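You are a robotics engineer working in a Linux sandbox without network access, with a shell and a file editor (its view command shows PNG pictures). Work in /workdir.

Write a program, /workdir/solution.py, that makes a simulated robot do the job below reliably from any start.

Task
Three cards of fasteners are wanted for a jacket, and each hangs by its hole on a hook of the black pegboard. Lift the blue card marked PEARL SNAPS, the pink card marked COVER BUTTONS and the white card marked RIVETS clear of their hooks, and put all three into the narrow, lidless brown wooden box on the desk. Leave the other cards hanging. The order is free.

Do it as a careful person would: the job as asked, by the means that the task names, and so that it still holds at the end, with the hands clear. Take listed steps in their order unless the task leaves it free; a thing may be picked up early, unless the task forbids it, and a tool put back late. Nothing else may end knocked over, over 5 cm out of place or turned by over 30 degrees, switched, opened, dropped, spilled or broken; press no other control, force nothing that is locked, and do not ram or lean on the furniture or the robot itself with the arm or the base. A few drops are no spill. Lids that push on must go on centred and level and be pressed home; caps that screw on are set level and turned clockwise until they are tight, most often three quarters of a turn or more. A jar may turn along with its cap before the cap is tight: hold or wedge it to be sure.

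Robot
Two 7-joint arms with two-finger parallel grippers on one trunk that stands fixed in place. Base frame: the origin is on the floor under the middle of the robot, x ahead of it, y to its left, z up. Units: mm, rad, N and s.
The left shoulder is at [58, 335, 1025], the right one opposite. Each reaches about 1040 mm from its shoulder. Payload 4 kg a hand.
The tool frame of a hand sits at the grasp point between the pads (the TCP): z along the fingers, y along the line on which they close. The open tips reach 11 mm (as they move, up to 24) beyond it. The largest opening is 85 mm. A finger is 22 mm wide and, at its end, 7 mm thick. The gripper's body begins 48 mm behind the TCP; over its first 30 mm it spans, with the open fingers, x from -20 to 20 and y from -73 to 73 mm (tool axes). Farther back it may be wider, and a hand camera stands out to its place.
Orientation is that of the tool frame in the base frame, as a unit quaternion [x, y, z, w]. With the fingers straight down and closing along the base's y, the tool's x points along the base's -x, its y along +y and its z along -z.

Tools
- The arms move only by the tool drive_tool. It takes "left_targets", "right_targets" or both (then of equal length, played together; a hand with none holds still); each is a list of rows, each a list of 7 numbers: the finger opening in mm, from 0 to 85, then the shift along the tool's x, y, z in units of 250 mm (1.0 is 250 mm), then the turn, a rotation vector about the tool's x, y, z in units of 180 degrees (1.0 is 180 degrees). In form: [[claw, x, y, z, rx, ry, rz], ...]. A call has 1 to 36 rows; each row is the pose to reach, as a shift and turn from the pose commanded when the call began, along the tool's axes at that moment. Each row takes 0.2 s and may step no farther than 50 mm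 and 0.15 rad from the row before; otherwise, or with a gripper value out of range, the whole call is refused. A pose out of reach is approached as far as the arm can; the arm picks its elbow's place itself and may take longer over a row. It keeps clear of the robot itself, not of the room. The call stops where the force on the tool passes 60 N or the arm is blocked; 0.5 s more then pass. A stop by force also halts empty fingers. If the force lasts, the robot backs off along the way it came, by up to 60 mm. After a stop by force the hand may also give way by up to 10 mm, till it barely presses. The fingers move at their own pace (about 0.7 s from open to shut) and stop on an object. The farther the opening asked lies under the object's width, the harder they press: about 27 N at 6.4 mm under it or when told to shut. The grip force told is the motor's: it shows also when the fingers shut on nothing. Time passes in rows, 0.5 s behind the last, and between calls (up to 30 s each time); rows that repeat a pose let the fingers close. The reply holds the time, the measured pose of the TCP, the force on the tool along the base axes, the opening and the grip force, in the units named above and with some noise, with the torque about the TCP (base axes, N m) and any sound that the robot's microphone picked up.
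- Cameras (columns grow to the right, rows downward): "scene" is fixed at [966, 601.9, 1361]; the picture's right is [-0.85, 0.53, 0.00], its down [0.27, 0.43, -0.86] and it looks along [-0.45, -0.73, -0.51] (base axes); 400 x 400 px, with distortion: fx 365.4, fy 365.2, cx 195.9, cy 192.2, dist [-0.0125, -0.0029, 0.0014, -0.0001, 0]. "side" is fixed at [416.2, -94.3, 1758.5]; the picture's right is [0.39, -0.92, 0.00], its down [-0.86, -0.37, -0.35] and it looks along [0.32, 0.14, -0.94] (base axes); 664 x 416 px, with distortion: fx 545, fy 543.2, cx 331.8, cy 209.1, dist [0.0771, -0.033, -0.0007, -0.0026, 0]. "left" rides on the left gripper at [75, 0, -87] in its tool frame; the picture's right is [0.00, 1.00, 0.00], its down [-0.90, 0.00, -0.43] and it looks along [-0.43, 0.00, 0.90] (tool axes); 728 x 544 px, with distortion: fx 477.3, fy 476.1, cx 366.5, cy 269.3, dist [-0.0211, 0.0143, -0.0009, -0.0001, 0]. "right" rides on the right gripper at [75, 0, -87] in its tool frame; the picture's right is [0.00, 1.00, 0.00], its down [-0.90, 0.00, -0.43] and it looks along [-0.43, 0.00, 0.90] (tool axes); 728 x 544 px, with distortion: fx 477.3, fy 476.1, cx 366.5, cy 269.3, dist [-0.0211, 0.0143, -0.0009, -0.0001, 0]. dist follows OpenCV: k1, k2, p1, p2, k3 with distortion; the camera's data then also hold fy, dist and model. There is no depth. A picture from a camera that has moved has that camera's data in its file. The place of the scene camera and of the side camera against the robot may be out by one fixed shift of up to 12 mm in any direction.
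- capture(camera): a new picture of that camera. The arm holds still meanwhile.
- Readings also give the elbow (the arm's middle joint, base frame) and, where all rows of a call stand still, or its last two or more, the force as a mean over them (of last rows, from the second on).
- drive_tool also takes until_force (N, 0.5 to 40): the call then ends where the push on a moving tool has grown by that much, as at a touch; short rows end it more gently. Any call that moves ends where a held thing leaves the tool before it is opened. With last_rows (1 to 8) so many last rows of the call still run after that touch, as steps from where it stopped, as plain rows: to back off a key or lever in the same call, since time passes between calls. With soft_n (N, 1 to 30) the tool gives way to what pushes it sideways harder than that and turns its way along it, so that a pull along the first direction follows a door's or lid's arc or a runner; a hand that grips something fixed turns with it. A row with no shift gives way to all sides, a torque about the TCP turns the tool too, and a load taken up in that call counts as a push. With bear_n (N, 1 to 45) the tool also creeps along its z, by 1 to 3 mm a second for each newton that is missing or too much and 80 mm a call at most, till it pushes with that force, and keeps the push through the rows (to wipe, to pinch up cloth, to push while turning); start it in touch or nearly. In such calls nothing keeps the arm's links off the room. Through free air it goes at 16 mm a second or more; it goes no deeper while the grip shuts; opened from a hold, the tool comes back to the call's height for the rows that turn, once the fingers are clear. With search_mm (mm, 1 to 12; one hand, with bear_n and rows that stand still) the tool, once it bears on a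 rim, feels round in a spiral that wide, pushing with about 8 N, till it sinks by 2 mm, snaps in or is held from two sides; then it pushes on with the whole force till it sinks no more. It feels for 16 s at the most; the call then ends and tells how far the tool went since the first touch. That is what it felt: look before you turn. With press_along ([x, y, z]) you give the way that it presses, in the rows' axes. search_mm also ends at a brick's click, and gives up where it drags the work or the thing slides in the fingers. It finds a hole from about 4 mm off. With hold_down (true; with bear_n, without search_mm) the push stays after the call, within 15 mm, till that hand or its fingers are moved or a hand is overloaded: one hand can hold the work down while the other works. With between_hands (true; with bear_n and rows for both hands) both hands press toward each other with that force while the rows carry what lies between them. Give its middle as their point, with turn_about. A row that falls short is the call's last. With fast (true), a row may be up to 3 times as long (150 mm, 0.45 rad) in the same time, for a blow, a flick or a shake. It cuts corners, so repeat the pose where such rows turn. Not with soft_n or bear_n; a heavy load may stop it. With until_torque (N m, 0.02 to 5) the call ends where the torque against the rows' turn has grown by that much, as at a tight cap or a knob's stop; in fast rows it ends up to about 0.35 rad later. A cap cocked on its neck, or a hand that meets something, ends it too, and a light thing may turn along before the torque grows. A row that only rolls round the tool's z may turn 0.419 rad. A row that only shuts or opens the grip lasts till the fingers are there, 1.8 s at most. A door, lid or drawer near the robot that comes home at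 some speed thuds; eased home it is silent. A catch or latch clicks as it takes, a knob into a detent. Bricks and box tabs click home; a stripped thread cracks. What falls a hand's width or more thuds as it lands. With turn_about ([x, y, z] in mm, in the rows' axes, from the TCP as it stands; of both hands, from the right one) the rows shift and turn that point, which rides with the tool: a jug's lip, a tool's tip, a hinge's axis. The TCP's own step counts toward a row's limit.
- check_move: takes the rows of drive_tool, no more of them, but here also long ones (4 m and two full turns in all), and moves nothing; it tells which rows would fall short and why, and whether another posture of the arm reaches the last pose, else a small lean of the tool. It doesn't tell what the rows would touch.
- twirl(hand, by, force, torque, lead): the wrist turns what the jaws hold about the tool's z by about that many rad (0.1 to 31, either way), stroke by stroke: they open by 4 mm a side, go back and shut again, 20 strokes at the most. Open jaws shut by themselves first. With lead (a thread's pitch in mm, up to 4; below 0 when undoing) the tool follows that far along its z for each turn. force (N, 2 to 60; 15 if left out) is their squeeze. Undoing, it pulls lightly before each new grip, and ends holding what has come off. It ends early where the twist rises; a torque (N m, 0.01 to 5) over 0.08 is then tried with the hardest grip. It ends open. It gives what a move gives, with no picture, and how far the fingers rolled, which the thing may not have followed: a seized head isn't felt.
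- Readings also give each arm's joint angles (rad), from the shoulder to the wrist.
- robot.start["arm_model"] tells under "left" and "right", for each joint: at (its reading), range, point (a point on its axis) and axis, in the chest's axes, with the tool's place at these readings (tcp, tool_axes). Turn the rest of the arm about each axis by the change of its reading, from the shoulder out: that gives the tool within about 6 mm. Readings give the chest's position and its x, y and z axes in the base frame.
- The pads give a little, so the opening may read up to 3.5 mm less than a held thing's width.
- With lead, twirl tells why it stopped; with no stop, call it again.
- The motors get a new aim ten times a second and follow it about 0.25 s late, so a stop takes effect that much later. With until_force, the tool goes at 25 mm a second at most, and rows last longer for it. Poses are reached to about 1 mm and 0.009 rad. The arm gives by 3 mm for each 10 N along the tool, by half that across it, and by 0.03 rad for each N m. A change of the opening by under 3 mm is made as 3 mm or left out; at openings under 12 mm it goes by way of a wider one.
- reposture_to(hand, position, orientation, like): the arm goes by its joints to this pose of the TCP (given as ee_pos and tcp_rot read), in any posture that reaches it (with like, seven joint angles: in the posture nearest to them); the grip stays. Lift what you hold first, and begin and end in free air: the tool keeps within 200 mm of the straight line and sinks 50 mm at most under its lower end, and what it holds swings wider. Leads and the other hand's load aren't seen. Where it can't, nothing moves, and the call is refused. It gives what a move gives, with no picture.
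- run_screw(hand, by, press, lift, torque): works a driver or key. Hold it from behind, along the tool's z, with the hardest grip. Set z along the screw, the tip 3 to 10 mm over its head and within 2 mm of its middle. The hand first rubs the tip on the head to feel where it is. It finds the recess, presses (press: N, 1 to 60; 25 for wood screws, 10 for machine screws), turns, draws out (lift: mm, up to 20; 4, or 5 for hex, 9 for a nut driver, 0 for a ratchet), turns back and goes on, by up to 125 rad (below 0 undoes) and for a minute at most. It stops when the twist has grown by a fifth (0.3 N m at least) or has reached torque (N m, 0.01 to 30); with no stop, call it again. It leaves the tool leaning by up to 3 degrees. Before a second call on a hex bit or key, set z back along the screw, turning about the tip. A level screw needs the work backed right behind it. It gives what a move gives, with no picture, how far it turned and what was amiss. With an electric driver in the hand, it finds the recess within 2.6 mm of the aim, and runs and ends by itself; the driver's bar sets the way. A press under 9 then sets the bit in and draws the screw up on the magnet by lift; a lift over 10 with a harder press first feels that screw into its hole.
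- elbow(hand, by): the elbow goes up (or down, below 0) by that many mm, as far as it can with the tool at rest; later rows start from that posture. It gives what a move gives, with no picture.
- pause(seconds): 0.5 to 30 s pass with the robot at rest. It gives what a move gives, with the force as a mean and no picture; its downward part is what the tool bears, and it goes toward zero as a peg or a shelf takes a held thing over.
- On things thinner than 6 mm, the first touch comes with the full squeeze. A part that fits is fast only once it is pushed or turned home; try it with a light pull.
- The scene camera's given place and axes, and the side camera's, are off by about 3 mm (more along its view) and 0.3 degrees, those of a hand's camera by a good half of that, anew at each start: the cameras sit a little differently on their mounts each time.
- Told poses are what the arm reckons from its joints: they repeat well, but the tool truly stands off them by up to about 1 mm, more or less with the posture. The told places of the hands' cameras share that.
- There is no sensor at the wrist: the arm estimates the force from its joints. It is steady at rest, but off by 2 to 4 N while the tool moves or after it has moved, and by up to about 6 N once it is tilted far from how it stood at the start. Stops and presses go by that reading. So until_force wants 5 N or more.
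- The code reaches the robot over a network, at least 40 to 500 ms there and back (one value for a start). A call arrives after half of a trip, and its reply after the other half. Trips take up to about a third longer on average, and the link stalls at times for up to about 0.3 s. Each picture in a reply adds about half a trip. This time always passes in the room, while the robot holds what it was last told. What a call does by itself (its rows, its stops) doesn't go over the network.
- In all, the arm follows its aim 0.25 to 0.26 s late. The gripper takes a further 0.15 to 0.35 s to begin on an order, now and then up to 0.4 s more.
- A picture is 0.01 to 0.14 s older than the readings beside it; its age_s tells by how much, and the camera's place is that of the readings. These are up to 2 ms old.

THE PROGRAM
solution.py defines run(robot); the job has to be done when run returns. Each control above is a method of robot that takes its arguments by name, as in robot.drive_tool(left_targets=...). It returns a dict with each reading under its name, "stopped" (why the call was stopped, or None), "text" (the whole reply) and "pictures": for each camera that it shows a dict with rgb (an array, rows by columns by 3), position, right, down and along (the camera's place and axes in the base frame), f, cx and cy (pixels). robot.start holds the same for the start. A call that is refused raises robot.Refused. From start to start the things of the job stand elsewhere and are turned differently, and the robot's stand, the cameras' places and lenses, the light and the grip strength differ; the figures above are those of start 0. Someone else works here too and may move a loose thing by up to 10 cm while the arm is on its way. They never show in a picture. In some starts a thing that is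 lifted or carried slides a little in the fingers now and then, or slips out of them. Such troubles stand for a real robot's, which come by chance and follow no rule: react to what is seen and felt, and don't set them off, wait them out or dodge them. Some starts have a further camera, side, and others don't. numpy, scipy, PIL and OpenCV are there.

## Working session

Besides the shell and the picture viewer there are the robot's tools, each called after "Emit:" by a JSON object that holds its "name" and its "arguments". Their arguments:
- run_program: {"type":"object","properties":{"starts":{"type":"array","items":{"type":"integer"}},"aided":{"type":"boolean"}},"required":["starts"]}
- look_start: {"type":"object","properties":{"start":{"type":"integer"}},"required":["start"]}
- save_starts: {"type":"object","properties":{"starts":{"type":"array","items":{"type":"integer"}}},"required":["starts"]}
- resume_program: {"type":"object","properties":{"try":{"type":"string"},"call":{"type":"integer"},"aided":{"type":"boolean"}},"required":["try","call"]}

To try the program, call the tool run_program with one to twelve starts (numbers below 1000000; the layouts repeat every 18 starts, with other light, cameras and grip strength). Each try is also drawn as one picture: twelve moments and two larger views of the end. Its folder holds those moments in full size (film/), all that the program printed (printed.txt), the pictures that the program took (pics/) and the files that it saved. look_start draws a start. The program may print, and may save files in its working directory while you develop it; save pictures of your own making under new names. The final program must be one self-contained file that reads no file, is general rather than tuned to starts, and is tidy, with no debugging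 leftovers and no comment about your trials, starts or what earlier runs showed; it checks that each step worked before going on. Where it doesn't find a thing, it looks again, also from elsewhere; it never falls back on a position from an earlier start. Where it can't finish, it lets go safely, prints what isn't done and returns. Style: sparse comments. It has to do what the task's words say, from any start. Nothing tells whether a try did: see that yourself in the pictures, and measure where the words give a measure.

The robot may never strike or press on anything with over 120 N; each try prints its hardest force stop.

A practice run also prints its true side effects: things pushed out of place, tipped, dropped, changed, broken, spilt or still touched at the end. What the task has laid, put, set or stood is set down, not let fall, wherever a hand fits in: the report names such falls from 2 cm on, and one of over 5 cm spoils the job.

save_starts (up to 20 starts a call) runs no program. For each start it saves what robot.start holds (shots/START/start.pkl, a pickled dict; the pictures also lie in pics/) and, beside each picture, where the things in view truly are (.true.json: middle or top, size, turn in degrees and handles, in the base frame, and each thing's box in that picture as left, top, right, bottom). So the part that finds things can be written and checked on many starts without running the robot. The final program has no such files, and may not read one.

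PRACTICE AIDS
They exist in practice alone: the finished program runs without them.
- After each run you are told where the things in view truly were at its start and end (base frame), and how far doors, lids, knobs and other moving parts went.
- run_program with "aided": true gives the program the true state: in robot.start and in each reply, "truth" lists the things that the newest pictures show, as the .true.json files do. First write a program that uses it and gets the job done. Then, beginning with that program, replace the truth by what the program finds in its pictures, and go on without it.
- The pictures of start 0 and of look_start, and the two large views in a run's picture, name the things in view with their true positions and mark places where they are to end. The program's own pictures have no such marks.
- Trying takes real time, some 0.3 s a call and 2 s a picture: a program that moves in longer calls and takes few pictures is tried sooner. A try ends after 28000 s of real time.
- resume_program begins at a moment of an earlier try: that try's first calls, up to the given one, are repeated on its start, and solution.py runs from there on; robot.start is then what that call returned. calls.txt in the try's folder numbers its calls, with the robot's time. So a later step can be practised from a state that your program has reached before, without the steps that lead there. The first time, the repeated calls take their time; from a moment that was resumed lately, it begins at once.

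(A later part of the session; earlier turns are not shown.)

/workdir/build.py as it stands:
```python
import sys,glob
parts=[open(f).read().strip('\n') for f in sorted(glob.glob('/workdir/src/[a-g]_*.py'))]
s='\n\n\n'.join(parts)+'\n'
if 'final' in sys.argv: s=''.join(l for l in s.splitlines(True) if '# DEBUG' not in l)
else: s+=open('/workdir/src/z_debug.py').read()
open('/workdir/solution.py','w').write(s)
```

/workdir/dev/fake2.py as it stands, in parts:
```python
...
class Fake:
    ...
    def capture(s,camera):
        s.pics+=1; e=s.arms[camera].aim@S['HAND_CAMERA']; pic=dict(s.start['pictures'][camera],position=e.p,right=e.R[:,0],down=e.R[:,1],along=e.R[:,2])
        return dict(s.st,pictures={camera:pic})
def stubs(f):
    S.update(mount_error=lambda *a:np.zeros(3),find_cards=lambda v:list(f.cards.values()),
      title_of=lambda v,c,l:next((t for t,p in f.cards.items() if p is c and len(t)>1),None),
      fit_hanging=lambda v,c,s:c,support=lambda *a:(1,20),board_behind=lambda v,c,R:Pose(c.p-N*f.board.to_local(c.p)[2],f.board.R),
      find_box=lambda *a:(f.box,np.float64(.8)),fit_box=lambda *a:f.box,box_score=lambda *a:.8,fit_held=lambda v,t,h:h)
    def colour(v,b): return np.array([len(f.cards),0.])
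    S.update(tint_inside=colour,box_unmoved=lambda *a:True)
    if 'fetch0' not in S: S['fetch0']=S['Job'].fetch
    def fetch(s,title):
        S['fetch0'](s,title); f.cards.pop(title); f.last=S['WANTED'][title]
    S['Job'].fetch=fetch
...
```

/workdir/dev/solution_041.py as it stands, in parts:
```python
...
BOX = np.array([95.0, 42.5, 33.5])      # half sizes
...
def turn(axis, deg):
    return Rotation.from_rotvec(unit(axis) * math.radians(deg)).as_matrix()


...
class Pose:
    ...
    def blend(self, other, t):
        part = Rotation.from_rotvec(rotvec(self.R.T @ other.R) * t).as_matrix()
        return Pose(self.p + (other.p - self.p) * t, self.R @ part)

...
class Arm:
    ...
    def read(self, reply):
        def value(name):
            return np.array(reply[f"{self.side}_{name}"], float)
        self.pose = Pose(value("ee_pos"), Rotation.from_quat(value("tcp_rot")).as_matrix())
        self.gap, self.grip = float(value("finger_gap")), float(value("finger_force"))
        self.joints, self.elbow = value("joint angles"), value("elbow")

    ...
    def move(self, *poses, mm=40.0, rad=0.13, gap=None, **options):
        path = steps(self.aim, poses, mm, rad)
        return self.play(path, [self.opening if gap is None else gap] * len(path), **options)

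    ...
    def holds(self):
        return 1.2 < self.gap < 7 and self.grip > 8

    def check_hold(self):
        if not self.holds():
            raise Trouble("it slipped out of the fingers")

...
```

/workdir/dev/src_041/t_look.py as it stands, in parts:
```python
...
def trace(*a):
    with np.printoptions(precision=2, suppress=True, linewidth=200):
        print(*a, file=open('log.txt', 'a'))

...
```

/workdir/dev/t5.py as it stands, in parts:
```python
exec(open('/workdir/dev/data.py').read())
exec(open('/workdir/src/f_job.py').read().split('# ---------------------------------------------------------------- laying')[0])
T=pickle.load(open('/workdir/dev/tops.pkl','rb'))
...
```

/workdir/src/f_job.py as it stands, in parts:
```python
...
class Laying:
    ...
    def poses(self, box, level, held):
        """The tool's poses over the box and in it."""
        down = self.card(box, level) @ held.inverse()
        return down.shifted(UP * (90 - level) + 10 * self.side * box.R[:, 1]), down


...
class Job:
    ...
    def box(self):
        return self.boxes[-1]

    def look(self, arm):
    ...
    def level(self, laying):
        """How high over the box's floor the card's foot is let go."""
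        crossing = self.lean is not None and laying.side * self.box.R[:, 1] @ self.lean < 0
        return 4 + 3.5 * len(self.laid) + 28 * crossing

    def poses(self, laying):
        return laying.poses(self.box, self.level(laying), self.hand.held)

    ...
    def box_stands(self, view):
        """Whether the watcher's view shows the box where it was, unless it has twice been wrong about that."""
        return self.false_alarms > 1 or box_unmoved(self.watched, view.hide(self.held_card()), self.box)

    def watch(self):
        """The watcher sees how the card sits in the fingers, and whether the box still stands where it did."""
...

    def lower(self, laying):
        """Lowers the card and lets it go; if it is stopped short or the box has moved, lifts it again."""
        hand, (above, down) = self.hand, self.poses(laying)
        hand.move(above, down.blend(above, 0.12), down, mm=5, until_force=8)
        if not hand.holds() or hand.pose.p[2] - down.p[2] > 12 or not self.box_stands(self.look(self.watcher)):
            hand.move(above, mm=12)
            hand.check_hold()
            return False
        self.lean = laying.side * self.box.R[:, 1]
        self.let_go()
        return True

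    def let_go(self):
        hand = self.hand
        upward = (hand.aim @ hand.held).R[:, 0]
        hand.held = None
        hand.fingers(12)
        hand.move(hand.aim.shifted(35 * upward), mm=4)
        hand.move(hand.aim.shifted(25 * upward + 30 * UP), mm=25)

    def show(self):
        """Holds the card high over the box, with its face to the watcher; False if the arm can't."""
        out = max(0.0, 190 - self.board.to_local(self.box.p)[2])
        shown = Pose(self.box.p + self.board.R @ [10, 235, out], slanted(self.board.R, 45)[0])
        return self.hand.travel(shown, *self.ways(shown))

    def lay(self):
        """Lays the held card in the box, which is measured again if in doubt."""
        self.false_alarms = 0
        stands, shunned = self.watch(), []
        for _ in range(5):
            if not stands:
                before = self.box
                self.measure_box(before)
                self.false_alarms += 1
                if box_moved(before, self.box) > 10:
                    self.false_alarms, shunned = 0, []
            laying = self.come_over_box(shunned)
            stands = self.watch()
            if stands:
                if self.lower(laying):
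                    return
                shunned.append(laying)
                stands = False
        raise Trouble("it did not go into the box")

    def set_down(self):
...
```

View /workdir/dev/v.png

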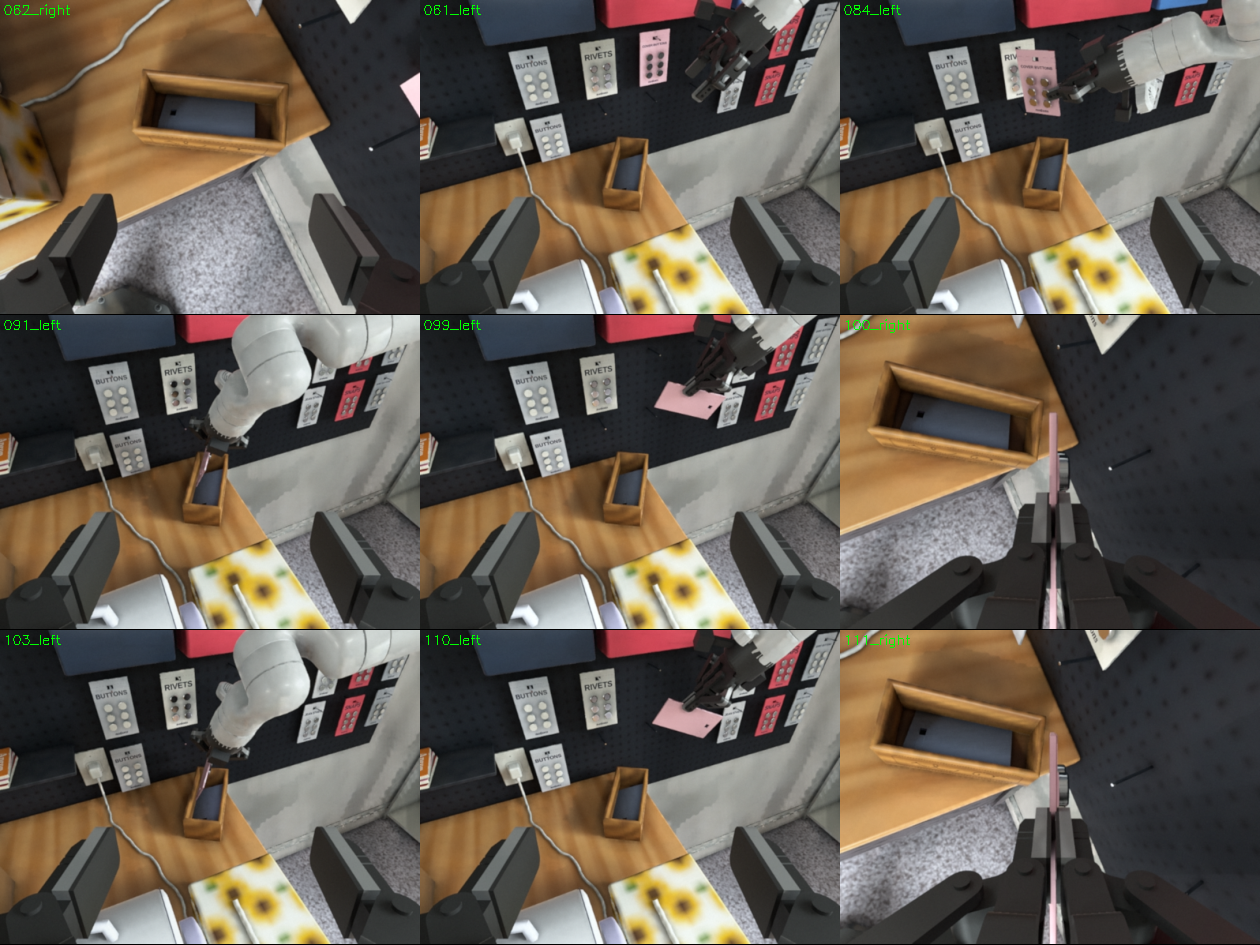

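Emit:
{"name": "run_program", "arguments": {"starts": [5005,5008], "aided": true}}

```text
start 5005: the program ran to its end; ended at 218 s after 116 calls; force stops 0; side effects: none; picture: runs/042_start5005/film.png
truly, at the start (base frame, mm): notions card middle [642.0, -360.0, 1011.0], turned -135.0 degrees; carved oak box middle [733.0, -74.0, 793.0], turned -76.0 degrees; notions card middle [736.0, -255.0, 1011.0], turned -135.0 degrees; notions card middle [829.0, -150.0, 1012.0], turned -135.0 degrees; notions card middle [345.0, -657.0, 1011.0], turned -135.0 degrees; notions card middle [439.0, -552.0, 1011.0], turned -135.0 degrees; notions card middle [340.0, -651.0, 851.0], turned -135.0 degrees; sewing box lid middle [481.0, 255.0, 872.0], turned to -0.0 degrees (shut 0.0, open 100.0); sewing machine handwheel middle [594.0, 282.0, 950.0], turned to 0.0 degrees (shut 0.0, open 360.0); notions card middle [433.0, -546.0, 852.0], turned -135.0 degrees; notions card middle [532.0, -447.0, 1012.0], turned -135.0 degrees; paint bottle middle [517.0, -467.0, 1189.0], turned -124.0 degrees; sunflower sewing box middle [481.0, 255.0, 810.0], turned 135.0 degrees; paint bottle middle [549.0, -436.0, 1195.0], turned -131.0 degrees; notions card middle [543.0, -459.0, 851.0], turned -135.0 degrees; sewing machine stitch dial middle [585.0, 398.0, 860.0], turned to 0.0 degrees (shut 0.0, open 120.0)
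truly, at the end (base frame, mm): notions card middle [733.0, -73.0, 785.0], turned -165.0 degrees; carved oak box middle [733.0, -74.0, 793.0], turned -75.0 degrees; notions card middle [733.0, -75.0, 789.0], turned -165.0 degrees; notions card middle [733.0, -72.0, 792.0], turned -165.0 degrees; paint bottle middle [736.0, -248.0, 1183.0], turned -139.0 degrees; paint bottle middle [768.0, -216.0, 1183.0], turned -122.0 degrees; paint bottle middle [704.0, -280.0, 1186.0], turned -143.0 degrees; sewing machine handwheel middle [594.0, 282.0, 950.0], turned to 0.0 degrees (shut 0.0, open 360.0); paint bottle middle [800.0, -185.0, 1183.0], turned -154.0 degrees; paint bottle middle [672.0, -312.0, 1186.0], turned -131.0 degrees; paint bottle middle [641.0, -344.0, 1179.0], turned -118.0 degrees; paint bottle middle [581.0, -404.0, 1187.0], turned -125.0 degrees; sewing box lid middle [481.0, 255.0, 872.0], turned to -0.0 degrees (shut 0.0, open 100.0); notions card middle [532.0, -447.0, 1012.0], turned -135.0 degrees; notions card middle [939.0, -63.0, 1011.0], turned -135.0 degrees; paint bottle middle [549.0, -436.0, 1195.0], turned -131.0 degrees
truly, parts that move: sewing box lid turns from 0 (shut) to 100 (open) degrees: -0 at the start, -0 to -0 on the way, -0 at the end; sewing machine handwheel turns from 0 (shut) to 360 (open) degrees: 0 at the start, 0 to 0 on the way, 0 at the end; sewing machine stitch dial turns from 0 (shut) to 120 (open) degrees: 0 at the start, 0 to 0 on the way, 0 at the end
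All three cards are in the box.

start 5008: the program ran to its end; ended at 194 s after 116 calls; force stops 0; side effects: none; picture: runs/042_start5008/film.png
truly, at the start (base frame, mm): notions card middle [642.0, -360.0, 1011.0], turned -135.0 degrees; carved oak box middle [752.0, -26.0, 793.0], turned 110.0 degrees; notions card middle [736.0, -255.0, 1011.0], turned -135.0 degrees; notions card middle [829.0, -150.0, 1012.0], turned -135.0 degrees; notions card middle [345.0, -657.0, 1011.0], turned -135.0 degrees; notions card middle [439.0, -552.0, 1011.0], turned -135.0 degrees; paint bottle middle [517.0, -467.0, 1189.0], turned -124.0 degrees; sewing machine handwheel middle [594.0, 282.0, 950.0], turned to 0.0 degrees (shut 0.0, open 360.0); sewing box lid middle [481.0, 255.0, 872.0], turned to -0.0 degrees (shut 0.0, open 100.0); paint bottle middle [549.0, -436.0, 1195.0], turned -131.0 degrees; notions card middle [532.0, -447.0, 1012.0], turned -135.0 degrees; notions card middle [340.0, -651.0, 851.0], turned -135.0 degrees; notions card middle [433.0, -546.0, 852.0], turned -135.0 degrees; paint bottle middle [581.0, -404.0, 1187.0], turned -125.0 degrees; sunflower sewing box middle [481.0, 255.0, 810.0], turned 135.0 degrees; notions card middle [543.0, -459.0, 851.0], turned -135.0 degrees
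truly, at the end (base frame, mm): notions card middle [752.0, -28.0, 785.0], turned -160.0 degrees; carved oak box middle [752.0, -26.0, 793.0], turned 110.0 degrees; notions card middle [752.0, -28.0, 789.0], turned -160.0 degrees; notions card middle [752.0, -28.0, 792.0], turned -160.0 degrees; paint bottle middle [768.0, -216.0, 1183.0], turned -122.0 degrees; sewing machine handwheel middle [594.0, 282.0, 950.0], turned to 0.0 degrees (shut 0.0, open 360.0); paint bottle middle [800.0, -185.0, 1183.0], turned -154.0 degrees; paint bottle middle [736.0, -248.0, 1183.0], turned -139.0 degrees; paint bottle middle [704.0, -280.0, 1186.0], turned -143.0 degrees; paint bottle middle [672.0, -312.0, 1186.0], turned -131.0 degrees; paint bottle middle [641.0, -344.0, 1179.0], turned -118.0 degrees; notions card middle [939.0, -63.0, 1011.0], turned -135.0 degrees; sewing box lid middle [481.0, 255.0, 872.0], turned to -0.0 degrees (shut 0.0, open 100.0); notions card middle [934.0, -57.0, 851.0], turned -135.0 degrees; paint bottle middle [581.0, -404.0, 1187.0], turned -125.0 degrees; sewing machine middle [739.0, 428.0, 898.0], turned -135.0 degrees
truly, parts that move: sewing machine handwheel turns from 0 (shut) to 360 (open) degrees: 0 at the start, 0 to 0 on the way, 0 at the end; sewing box lid turns from 0 (shut) to 100 (open) degrees: -0 at the start, -0 to -0 on the way, -0 at the end; sewing machine stitch dial turns from 0 (shut) to 120 (open) degrees: 0 at the start, 0 to 0 on the way, 0 at the end
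All three cards are in the box.
```

```bash
cd /workdir; grep -E "^ *[0-9]+ (held|laying|box |bring)" runs/042_start5005/log.txt | sed -e "s/array//g; s/np.float64//g; s/  */ /g" | cut -c1-170 | head -20; sed -n '/def held_error/,/^def /p' src/z_debug.py; cat > solution.py <<'E'
import numpy as np
def run(robot):
    s=robot.start
    for k in ('t','right_ee_pos','right_tcp_rot','right_ft_force','right_finger_gap','right_finger_force','stopped'): print(k,s.get(k))
    print(s.get('text','')[:260].replace('\n',' | '))
    r=robot.capture(camera='left')
    for t in r['truth']:
        if t['name'] in('notions card','carved oak box') and t['centre'][2]<1000 and t['centre'][1]>-200 and t['centre'][0]<850: print({k:v for k,v in t.items() if k!='box'})
E
```

```text
 5 box guess [728.6 -72.32 793.5 ] 0.77
 6 box True [729.2 -76.49 793.5 ] 0.72 ('err', ([ 1.5 , -4.29, 0.72]))
 10 held [-27.48 -0. 29.83] [-0. 0. -2.81] ('true', ([-30.96, 0.3 , 27.86]))
 11 laying Laying(way=1, side=1, lean_deg=20, tilt_deg=0, along=0) 34.19
 12 box True [728.91 -76.83 793.5 ] 0.72 ('err', ([ 1.67, -4.68, -0.28]))
 15 held [-20.98 0. 29.83] [-0. 0. 5.16] ('true', ([-23.99, 0.98, 28.28]))
 15 laying Laying(way=1, side=1, lean_deg=20, tilt_deg=0, along=0) 41.02
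 16 box True [729.33 -76.98 793.5 ] 0.72 ('err', ([ 1.93, -4.31, -0.28]))
 19 held [-23.98 0. 25.33] [0. 0. 4.01] ('true', ([-26.95, 0.69, 23.46]))
 19 laying Laying(way=1, side=1, lean_deg=20, tilt_deg=0, along=0) 48.03
 21 box True [728.89 -76.47 793.5 ] 0.69 ('err', ([ 1.32, -4.61, -0.26]))
def held_error(job, held):
    if not _T['cards']: return ''
    c = min(_T['cards'], key=lambda c: np.linalg.norm(c - job.hand.pose.p))
    return 'true', job.hand.pose.to_local(c)
def fallen_error(job, card):
```

Emit:
{"name": "resume_program", "arguments": {"try": "041_start5005", "call": 72, "aided": true}}

```text
start 5005: the program ran to its end; ended at 144 s after 1 calls; force stops 0; side effects: notions is still touched; picture: runs/043_start5005/film.png
truly, at the start (base frame, mm): notions card middle [642.0, -360.0, 1011.0], turned -135.0 degrees; carved oak box middle [733.0, -74.0, 793.0], turned -76.0 degrees; notions card middle [736.0, -255.0, 1011.0], turned -135.0 degrees; notions card middle [829.0, -150.0, 1012.0], turned -135.0 degrees; notions card middle [345.0, -657.0, 1011.0], turned -135.0 degrees; notions card middle [439.0, -552.0, 1011.0], turned -135.0 degrees; notions card middle [340.0, -651.0, 851.0], turned -135.0 degrees; sewing box lid middle [481.0, 255.0, 872.0], turned to -0.0 degrees (shut 0.0, open 100.0); sewing machine handwheel middle [594.0, 282.0, 950.0], turned to 0.0 degrees (shut 0.0, open 360.0); notions card middle [433.0, -546.0, 852.0], turned -135.0 degrees; notions card middle [532.0, -447.0, 1012.0], turned -135.0 degrees; paint bottle middle [517.0, -467.0, 1189.0], turned -124.0 degrees; sunflower sewing box middle [481.0, 255.0, 810.0], turned 135.0 degrees; paint bottle middle [549.0, -436.0, 1195.0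], turned -131.0 degrees; notions card middle [543.0, -459.0, 851.0], turned -135.0 degrees; sewing machine stitch dial middle [585.0, 398.0, 860.0], turned to 0.0 degrees (shut 0.0, open 120.0)
truly, at the end (base frame, mm): notions card middle [731.0, -70.0, 785.0], turned -165.0 degrees; carved oak box middle [733.0, -75.0, 793.0], turned -75.0 degrees; notions card middle [748.0, -78.0, 819.0], turned 167.0 degrees; notions card middle [829.0, -150.0, 1012.0], turned -135.0 degrees; notions card middle [934.0, -57.0, 851.0], turned -135.0 degrees; sewing machine cord middle [823.0, 103.0, 769.0]; sewing machine handwheel middle [594.0, 282.0, 950.0], turned to 0.0 degrees (shut 0.0, open 360.0); notions card middle [939.0, -63.0, 1011.0], turned -135.0 degrees; sewing machine plug middle [1005.0, -8.0, 853.0], turned -135.0 degrees; sewing box lid middle [481.0, 255.0, 872.0], turned to -0.0 degrees (shut 0.0, open 100.0); paint bottle middle [800.0, -185.0, 1183.0], turned -154.0 degrees; paint bottle middle [768.0, -216.0, 1183.0], turned -122.0 degrees; paint bottle middle [736.0, -248.0, 1183.0], turned -139.0 degrees; sewing machine middle [739.0, 428.0, 898.0], turned -135.0 degrees; paint bottle middle [704.0, -280.0, 1186.0], turned -143.0 degrees; paint bottle middle [672.0, -312.0, 1186.0], turned -131.0 degrees
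truly, parts that move: sewing box lid turns from 0 (shut) to 100 (open) degrees: -0 at the start, -0 to -0 on the way, -0 at the end; sewing machine handwheel turns from 0 (shut) to 360 (open) degrees: 0 at the start, 0 to 0 on the way, 0 at the end; sewing machine stitch dial turns from 0 (shut) to 120 (open) degrees: 0 at the start, 0 to 0 on the way, 0 at the end
t 143.8
right_ee_pos [735.2, -85.2, 857.5]
right_tcp_rot [0.719, -0.618, 0.317, 0.031]
right_ft_force [-1.9, -1.2, 1.2]
right_finger_gap 3.2
right_finger_force 32.9
stopped stopped in row 18 (right hand): the force on the tool changed by as much as was asked; the commanded pose now lies on the row's line, as far along as the tool got
t: 143.8 | left_ee_pos: [562.4, 309.1, 1191.9] | left_tcp_rot: [0.669, -0.451, 0.491, 0.33] | left_ft_force: [2.0, -0.8, -2.5] | left_ft_torque: [-0.13, 0.01, 0.11] | left_finger_gap: 85.2 | left_finger_force: 0.1 | left_joint angles: [-0.988, 0.515, -0.646, 1.522, -0.991, 
{'name': 'notions card', 'centre': [731.0, -70.0, 785.0], 'size': [75.0, 3.0, 130.0], 'yaw': -165.0, 'tilt': 90, 'foot_top_z': [768.0, 803.0]}
{'name': 'carved oak box', 'centre': [733.0, -75.0, 793.0], 'size': [190.0, 85.0, 67.0], 'yaw': -75.0, 'tilt': 0, 'foot_top_z': [760.0, 827.0]}
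{'name': 'notions card', 'centre': [748.0, -78.0, 819.0], 'size': [75.0, 3.0, 130.0], 'yaw': 167.0, 'tilt': 100, 'foot_top_z': [773.0, 865.0]}
```

```bash
cd /workdir; cp dev/solution_041.py solution.py; awk '{printf "%s", substr($4,1,1)}' runs/041_start5008/calls.txt; echo; python3 - <<'E'
p='src/f_job.py'
s=open(p).read()
old=s[s.index('    def lower(self, laying):'):s.index('    def let_go(self):')]
new='''    def lower(self, laying):
        """Lowers the card and lets it go; if it is stopped near the rim or the box has moved, lifts it again."""
        hand, (above, down) = self.hand, self.poses(laying)
        hand.move(above, down.blend(above, 0.12), down, mm=5, until_force=8)
        # A card that has turned in the fingers meets the floor early, with one corner.
        deep = hand.pose.p[2] - down.p[2] < max(12, BOX[2] - self.level(laying))
        if not (hand.holds() and deep and self.box_stands(self.look(self.watcher))):
            hand.move(above, mm=12)
            hand.check_hold()
            return False
        self.lean = laying.side * self.box.R[:, 1]
        self.let_go()
        return True

'''
s=s.replace(old,new)
s=s.replace('''                shunned.append(laying)
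                stands = False
''','''                shunned.append(laying)
                self.show()
                stands = self.watch() and len(shunned) < 2
''')
open(p,'w').write(s)
E
cat > dev/hack4.py <<'E'


# dev only: the program believes the card sits turned in the fingers
_fit0, _K = fit_held, {'n': 0}
_fetch0 = Job.fetch
def _fetch(self, title):
    _fetch0(self, title); _K['n'] += 1; _K['true'] = self.hand.held; _K['lie'] = True
Job.fetch = _fetch
def fit_held(view, tool, held):
    got = _fit0(view, tool, _K['true'])
    if got is None: return None
    _K['true'] = got
    if not _K['lie']: return got
    deg = (12, -17, 22)[_K['n'] % 3]
    trace('HACK turned', deg)
    return Pose(np.zeros(3), turn([0, 1, 0], deg)) @ got
_lower0 = Job.lower
def _lower(self, laying):
    down = self.poses(laying)[1]
    ok = _lower0(self, laying); _K['lie'] = False
    trace('lowered', ok, down.p)
    return ok
Job.lower = _lower
E
python3 build.py; cat dev/hack4.py >> solution.py
```

```text
ddddcdddddccddddcdcddddddddecdeddddcddddccddcddddccddcddddccddecdcddddddedccddddcddcddddddddcdedddddcdcddddddeccddddcdcdddddddddcdddddcdcdddddedecc
```

Emit:
{"name": "run_program", "arguments": {"starts": [5005,5006,5010], "aided": true}}

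```text
start 5005: the program ran to its end; ended at 215 s after 113 calls; force stops 0; side effects: none; picture: runs/044_start5005/film.png
truly, at the start (base frame, mm): notions card middle [642.0, -360.0, 1011.0], turned -135.0 degrees; carved oak box middle [733.0, -74.0, 793.0], turned -76.0 degrees; notions card middle [736.0, -255.0, 1011.0], turned -135.0 degrees; notions card middle [829.0, -150.0, 1012.0], turned -135.0 degrees; notions card middle [345.0, -657.0, 1011.0], turned -135.0 degrees; notions card middle [439.0, -552.0, 1011.0], turned -135.0 degrees; notions card middle [340.0, -651.0, 851.0], turned -135.0 degrees; sewing box lid middle [481.0, 255.0, 872.0], turned to -0.0 degrees (shut 0.0, open 100.0); sewing machine handwheel middle [594.0, 282.0, 950.0], turned to 0.0 degrees (shut 0.0, open 360.0); notions card middle [433.0, -546.0, 852.0], turned -135.0 degrees; notions card middle [532.0, -447.0, 1012.0], turned -135.0 degrees; paint bottle middle [517.0, -467.0, 1189.0], turned -124.0 degrees; sunflower sewing box middle [481.0, 255.0, 810.0], turned 135.0 degrees; paint bottle middle [549.0, -436.0, 1195.0], turned -131.0 degrees; notions card middle [543.0, -459.0, 851.0], turned -135.0 degrees; sewing machine stitch dial middle [585.0, 398.0, 860.0], turned to 0.0 degrees (shut 0.0, open 120.0)
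truly, at the end (base frame, mm): notions card middle [736.0, -86.0, 785.0], turned -165.0 degrees; carved oak box middle [733.0, -74.0, 793.0], turned -75.0 degrees; notions card middle [734.0, -76.0, 789.0], turned -165.0 degrees; notions card middle [729.0, -56.0, 792.0], turned -165.0 degrees; paint bottle middle [736.0, -248.0, 1183.0], turned -139.0 degrees; paint bottle middle [768.0, -216.0, 1183.0], turned -122.0 degrees; paint bottle middle [704.0, -280.0, 1186.0], turned -143.0 degrees; paint bottle middle [800.0, -185.0, 1183.0], turned -154.0 degrees; sewing machine handwheel middle [594.0, 282.0, 950.0], turned to 0.0 degrees (shut 0.0, open 360.0); paint bottle middle [672.0, -312.0, 1186.0], turned -131.0 degrees; paint bottle middle [641.0, -344.0, 1179.0], turned -118.0 degrees; paint bottle middle [581.0, -404.0, 1187.0], turned -125.0 degrees; notions card middle [939.0, -63.0, 1011.0], turned -135.0 degrees; sewing box lid middle [481.0, 255.0, 872.0], turned to -0.0 degrees (shut 0.0, open 100.0); notions card middle [532.0, -447.0, 1012.0], turned -135.0 degrees; paint bottle middle [549.0, -436.0, 1195.0], turned -131.0 degrees
truly, parts that move: sewing box lid turns from 0 (shut) to 100 (open) degrees: -0 at the start, -0 to -0 on the way, -0 at the end; sewing machine handwheel turns from 0 (shut) to 360 (open) degrees: 0 at the start, 0 to 0 on the way, 0 at the end; sewing machine stitch dial turns from 0 (shut) to 120 (open) degrees: 0 at the start, 0 to 0 on the way, 0 at the end; open carton back flap turns from 90 (shut) to -40 (open) degrees: -0 at the start, -0 to -0 on the way, -0 at the end
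All three cards are in the box.

start 5006: the program ran to its end; ended at 223 s after 135 calls; force stops 0; side effects: none; picture: runs/044_start5006/film.png
truly, at the start (base frame, mm): notions card middle [713.0, -360.0, 1011.0], turned -135.0 degrees; carved oak box middle [826.0, -74.0, 793.0], turned 49.0 degrees; notions card middle [806.0, -255.0, 1011.0], turned -135.0 degrees; notions card middle [900.0, -150.0, 1012.0], turned -135.0 degrees; notions card middle [416.0, -657.0, 1011.0], turned -135.0 degrees; notions card middle [510.0, -552.0, 1011.0], turned -135.0 degrees; sewing box lid middle [552.0, 255.0, 872.0], turned to -0.0 degrees (shut 0.0, open 100.0); sewing machine handwheel middle [664.0, 282.0, 950.0], turned to 0.0 degrees (shut 0.0, open 360.0); notions card middle [411.0, -651.0, 851.0], turned -135.0 degrees; paint bottle middle [588.0, -467.0, 1189.0], turned -124.0 degrees; sunflower sewing box middle [552.0, 255.0, 810.0], turned 135.0 degrees; notions card middle [504.0, -546.0, 852.0], turned -135.0 degrees; notions card middle [603.0, -447.0, 1012.0], turned -135.0 degrees; paint bottle middle [619.0, -436.0, 1195.0], turned -131.0 degrees; sewing machine stitch dial middle [656.0, 398.0, 860.0], turned to 0.0 degrees (shut 0.0, open 120.0); paint bottle middle [651.0, -404.0, 1187.0], turned -125.0 degrees
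truly, at the end (base frame, mm): notions card middle [835.0, -67.0, 785.0], turned 139.0 degrees; carved oak box middle [828.0, -75.0, 793.0], turned 49.0 degrees; notions card middle [802.0, -73.0, 819.0], turned 91.0 degrees; notions card middle [828.0, -82.0, 801.0], turned 137.0 degrees; paint bottle middle [807.0, -248.0, 1183.0], turned -139.0 degrees; paint bottle middle [839.0, -216.0, 1183.0], turned -122.0 degrees; paint bottle middle [870.0, -185.0, 1183.0], turned -154.0 degrees; paint bottle middle [775.0, -280.0, 1186.0], turned -143.0 degrees; paint bottle middle [743.0, -312.0, 1186.0], turned -131.0 degrees; sewing machine handwheel middle [664.0, 282.0, 950.0], turned to 0.0 degrees (shut 0.0, open 360.0); paint bottle middle [711.0, -344.0, 1179.0], turned -118.0 degrees; notions card middle [1010.0, -63.0, 1011.0], turned -135.0 degrees; paint bottle middle [651.0, -404.0, 1187.0], turned -125.0 degrees; sewing box lid middle [552.0, 255.0, 872.0], turned to -0.0 degrees (shut 0.0, open 100.0); notions card middle [603.0, -447.0, 1012.0], turned -135.0 degrees; sewing machine stitch dial middle [656.0, 398.0, 860.0], turned to 0.0 degrees (shut 0.0, open 120.0)
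truly, parts that move: sewing box lid turns from 0 (shut) to 100 (open) degrees: -0 at the start, -0 to -0 on the way, -0 at the end; sewing machine handwheel turns from 0 (shut) to 360 (open) degrees: 0 at the start, 0 to 0 on the way, 0 at the end; sewing machine stitch dial turns from 0 (shut) to 120 (open) degrees: 0 at the start, 0 to 0 on the way, 0 at the end; open carton back flap turns from 90 (shut) to -40 (open) degrees: -0 at the start, -0 to -0 on the way, -0 at the end
All three cards are in the box.

start 5010: the program ran to its end; ended at 250 s after 132 calls; force stops 0; side effects: none; picture: runs/044_start5010/film.png
truly, at the start (base frame, mm): notions card middle [678.0, -324.0, 1011.0], turned -135.0 degrees; carved oak box middle [739.0, -32.0, 793.0], turned 131.0 degrees; notions card middle [771.0, -220.0, 1011.0], turned -135.0 degrees; notions card middle [864.0, -115.0, 1012.0], turned -135.0 degrees; notions card middle [381.0, -621.0, 1011.0], turned -135.0 degrees; notions card middle [474.0, -517.0, 1011.0], turned -135.0 degrees; sewing box lid middle [516.0, 290.0, 872.0], turned to -0.0 degrees (shut 0.0, open 100.0); sewing machine handwheel middle [629.0, 318.0, 950.0], turned to 0.0 degrees (shut 0.0, open 360.0); notions card middle [375.0, -616.0, 851.0], turned -135.0 degrees; paint bottle middle [552.0, -432.0, 1189.0], turned -124.0 degrees; sunflower sewing box middle [516.0, 290.0, 810.0], turned 135.0 degrees; notions card middle [468.0, -511.0, 852.0], turned -135.0 degrees; notions card middle [567.0, -412.0, 1012.0], turned -135.0 degrees; paint bottle middle [584.0, -400.0, 1195.0], turned -131.0 degrees; paint bottle middle [616.0, -368.0, 1187.0], turned -125.0 degrees; sewing machine stitch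 dial middle [621.0, 433.0, 860.0], turned to 0.0 degrees (shut 0.0, open 120.0)
truly, at the end (base frame, mm): notions card middle [739.0, -31.0, 785.0], turned -139.0 degrees; carved oak box middle [740.0, -32.0, 793.0], turned 131.0 degrees; notions card middle [754.0, -48.0, 789.0], turned -139.0 degrees; notions card middle [730.0, -20.0, 792.0], turned -139.0 degrees; paint bottle middle [771.0, -213.0, 1183.0], turned -139.0 degrees; paint bottle middle [740.0, -245.0, 1186.0], turned -143.0 degrees; sewing machine handwheel middle [629.0, 318.0, 950.0], turned to 0.0 degrees (shut 0.0, open 360.0); paint bottle middle [803.0, -181.0, 1183.0], turned -122.0 degrees; paint bottle middle [708.0, -276.0, 1186.0], turned -131.0 degrees; paint bottle middle [835.0, -149.0, 1183.0], turned -154.0 degrees; paint bottle middle [676.0, -308.0, 1179.0], turned -118.0 degrees; paint bottle middle [616.0, -368.0, 1187.0], turned -125.0 degrees; sewing box lid middle [516.0, 290.0, 872.0], turned to -0.0 degrees (shut 0.0, open 100.0); notions card middle [567.0, -412.0, 1012.0], turned -135.0 degrees; paint bottle middle [584.0, -400.0, 1195.0], turned -131.0 degrees; notions card middle [975.0, -27.0, 1011.0], turned -135.0 degrees
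truly, parts that move: sewing box lid turns from 0 (shut) to 100 (open) degrees: -0 at the start, -0 to -0 on the way, -0 at the end; sewing machine handwheel turns from 0 (shut) to 360 (open) degrees: 0 at the start, 0 to 0 on the way, 0 at the end; sewing machine stitch dial turns from 0 (shut) to 120 (open) degrees: 0 at the start, 0 to 0 on the way, 0 at the end; sewing machine power switch slides from 0 (shut) to 20 (open) mm: 0 at the start, 0 to 0 on the way, 0 at the end; open carton back flap turns from 90 (shut) to -40 (open) degrees: -0 at the start, -0 to -0 on the way, -0 at the end
All three cards are in the box.
```

```bash
cd /workdir; ls; ls src dev; wc -l src/*; cat dev/lg.sh; cat dev/hack4.py
```

```text
build.py
dev
pics
runs
shots
solution.py
src
start0
truth.jsonl
dev:
all1.txt
base.py
boxes.py
data.py
dbg.py
drops.py
e1.py
e10.py
e11.py
e12.py
e13.py
e14.py
e15.py
e16.py
e17.py
e2.py
e3.py
e4.py
e5.py
e6.py
e7.py
e8.py
e9.py
f1.txt
f2.txt
f3.txt
fake.py
fake2.py
fake3.py
g.pkl
g1.py
hack1.py
hack2.py
hack2b.py
hack3.py
hack4.py
kin.py
lg.sh
limits.py
lint.py
m1.py
model.py
mont.py
off.pkl
post.py
rnd.py
scenesA.png
scenesB.png
sol_dbg.py
solution_021.py
solution_031.py
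solution_041.py
src_014
src_021
src_031
src_041
st.py
sum.py
t1.py
t10.py
t11.py
t2.py
t3.py
t4.py
t5.py
t6.py
t7.py
t8.py
t9.py
tools.py
tops.pkl
tops.py
truth.jsonl
v.png
v1.png
why.py

src:
a_head.py
b_robot.py
c_see.py
d_find.py
e_box.py
e_fallen.py
f_job.py
t_look.py
t_mech.py
z_debug.py
  101 src/a_head.py
  246 src/b_robot.py
  117 src/c_see.py
  155 src/d_find.py
  109 src/e_box.py
  100 src/e_fallen.py
  588 src/f_job.py
   49 src/t_look.py
  102 src/t_mech.py
   37 src/z_debug.py
 1604 total
#!/bin/bash
grep -v -E '^ *[0-9]+ (right|left|pic) ' runs/$1/log.txt | sed -e "s/array//g; s/  */ /g" | cut -c1-${2:-150}


# dev only: the program believes the card sits turned in the fingers
_fit0, _K = fit_held, {'n': 0}
_fetch0 = Job.fetch
def _fetch(self, title):
    _fetch0(self, title); _K['n'] += 1; _K['true'] = self.hand.held; _K['lie'] = True
Job.fetch = _fetch
def fit_held(view, tool, held):
    got = _fit0(view, tool, _K['true'])
    if got is None: return None
    _K['true'] = got
    if not _K['lie']: return got
    deg = (12, -17, 22)[_K['n'] % 3]
    trace('HACK turned', deg)
    return Pose(np.zeros(3), turn([0, 1, 0], deg)) @ got
_lower0 = Job.lower
def _lower(self, laying):
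    down = self.poses(laying)[1]
    ok = _lower0(self, laying); _K['lie'] = False
    trace('lowered', ok, down.p)
    return ok
Job.lower = _lower
```

```bash
cd /workdir; dev/lg.sh 044_start5006 220 | head -150
```

```text
 2 survey 7 [None, 'RIVETS', 'COVER BUTTONS', 'PEARL SNAPS'] [ 640.69 -472.14 1065.65] [-0.71 0.7 0. ]
 3 box guess [824.97 -75.88 793.5 ] 0.52
 4 elbow right 0.27 [ 0.05 0.53 -0.43 1.42 0.4 0.62 -0.29] (np.float64(1.250320648415564), np.float64(0.0040224012580271605))
 5 box True [825.12 -73.08 793.5 ] 0.82 ('err', ([0.11, 1.26, 0.3 ]))
 8 face PEARL SNAPS 3 ['COVER BUTTONS', 'PEARL SNAPS', None]
 8 card [ 711.89 -358.37 1012.13] [ 0. -1.9 0. ] [ 0.2 0. 28.5] [-0.71 0.7 0. ] ('err', ([-0.39, 1.13, 1.94]))
 8 pinch 52 [-10.18 -10.27 -8.67 -8.71 -6.47 -1.99 2.48 5.5 5.5 5.5 ]
 8 elbow right 0.18 [ 0.09 0.4 -0.38 2.11 1.93 0.72 0.82] (np.float64(1.1466759595423341), np.float64(0.0026582630997394013))
 9 elbow right 0.22 [ 0.37 0.72 -0.29 1.38 1.5 0.6 1.49] (np.float64(1.038077236392016), np.float64(0.0040686608644325975))
 9 HACK turned -17
 9 held [-39.49 -0. 18.07] [ -0. -0. -20.44] ('true', ([-30.19, 0.14, 28.61]))
 9 unmoved? 0.94 0.91
 9 laying Laying(way=-1, side=1, lean_deg=26, tilt_deg=-7, along=0) 83.71
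 9 elbow right 0.17 [ 0.36 0.68 -0.22 1.38 0.93 0.51 1.03] (np.float64(0.44510087351484984), np.float64(0.004518467542815024))
 10 elbow right 0.15 [ 0.18 0.74 -0.19 1.46 -1.33 0.47 -1.54] (np.float64(0.5406136495811202), np.float64(0.0016780106208369244))
 10 elbow right 0.18 [ 0.12 0.83 -0.22 1.49 -2. 0.39 -2.56] (np.float64(0.2264276829448585), np.float64(0.004743641549949362))
 10 elbow right 0.28 [ 0.03 0.89 -0.33 1.5 -2.42 0.29 -2.93] (np.float64(0.6599821217184381), np.float64(0.002666888959739306))
 10 held None None ('true', ([-30.76, 0.12, 31.88]))
 10 unmoved? 0.94 0.91
 10 stopped in row 20 (right hand): the force on the tool changed by as much as was asked; the commanded pose now lies on the row's line, as far along as the tool got
 10 TRUE BOX MOVED [826. -74. 793.5] [831. -73. 793.5] 6.76
 10 unmoved? 0.85 0.42
 10 lowered True [819.94 -62.67 851.39]
 10 elbow right 0.22 [ 0.09 0.77 -0.28 1.54 -1.98 0.4 -2.48] (np.float64(1.285332580009097), np.float64(0.011732677043646564))
 11 box True [830.12 -72.04 793.5 ] 0.66 ('err', ([0.17, 1.29, 0.04]))
 11 unmoved? 0.34 0.34
 11 inside PEARL SNAPS [1.52 0.59] [0.96 1.11]
 12 face COVER BUTTONS 2 ['RIVETS', 'COVER BUTTONS']
 12 card [ 805.3 -254.07 1012.27] [ 0. -0.41 0. ] [ 0.38 0. 36. ] [-0.7 0.71 0. ] ('err', ([-0.17, 1.27, 1.15]))
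 12 pinch 46 [-0.97 0.74 2.77 4.89 5.5 5.5 5.5 5.5 5.5 5.5 ]
 13 HACK turned 22
 13 held [-17.38 0. 34.34] [-0. 0. 24.87] ('true', ([-28.43, -0.03, 25.31]))
 13 unmoved? 0.95 0.95
 13 laying Laying(way=-1, side=1, lean_deg=20, tilt_deg=-7, along=12) 82.63
 13 elbow right 0.03 [0.56 0.85 0.01 0.88 0.5 0.94 0.84] (np.float64(0.9733056933592656), np.float64(0.006933850124428532))
 14 HACK turned 22
 14 held [-16.01 -0. 28.39] [ 0. 0. -0.] ('true', ([-27.34, 0.05, 24.32]))
 14 unmoved? 0.94 0.95
 14 stopped in row 19 (right hand): the force on the tool changed by as much as was asked; the commanded pose now lies on the row's line, as far along as the tool got
 14 TRUE BOX MOVED [831. -73. 793.5] [829. -76. 793.5] 6.92
 14 unmoved? 0.61 0.54
 14 lowered False [829.32 -75.82 847.47]
 14 TRUE BOX MOVED [829. -76. 793.5] [828. -75. 793.5] 3.07
 14 held None None ('true', ([-27.58, 0.49, 16.78]))
 14 unmoved? 0.51 0.42
 15 box True [826.93 -74.46 793.5 ] 0.82 ('err', ([-0.3 , 1.16, 0.17]))
 15 unmoved? 0.51 0.4
 16 laying Laying(way=-1, side=1, lean_deg=26, tilt_deg=-7, along=12) 77.68
 16 held None None ('true', ([-26.32, 0.24, 17.65]))
 16 unmoved? 0.95 0.92
 16 unmoved? 0.94 0.93
 16 lowered True [820.48 -73.4 844.33]
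 17 box True [825.06 -72.65 793.5 ] 0.54 ('err', ([-0.15, 3.76, 0.23]))
 17 unmoved? 0.7 0.91
 17 inside COVER BUTTONS [0.96 1.11] [1.33 0.96]
 19 face RIVETS 2 [None, 'RIVETS']
 19 card [ 898.62 -149.46 1012.42] [0. 0.75 0. ] [-0.15 0. 44. ] [-0.71 0.71 0. ] ('err', ([0.61, 0.42, 1.35]))
 19 pinch 40 [4.21 5.5 5.5 5.5 5.5 5.5 5.5 5.5 5.5 5.5 ]
 20 HACK turned 12
 20 held [-25.14 0. 30.73] [ 0. -0. 14.87] ('true', ([-29.27, 0.76, 25.29]))
 20 unmoved? 0.97 0.92
 20 laying Laying(way=-1, side=1, lean_deg=20, tilt_deg=-7, along=0) 72.22
 20 held None None ('true', ([-27.29, 0.57, 27.51]))
 20 unmoved? 0.96 0.92
 20 unmoved? 0.56 0.89
 20 lowered True [833.3 -66.25 857.43]
 21 box True [825.06 -72.65 793.5 ] 0.6 ('err', ([-0.15, 3.76, 0.23]))
 21 unmoved? 0.43 0.79
 21 inside RIVETS [1.33 0.96] [1.16 0.86]
```

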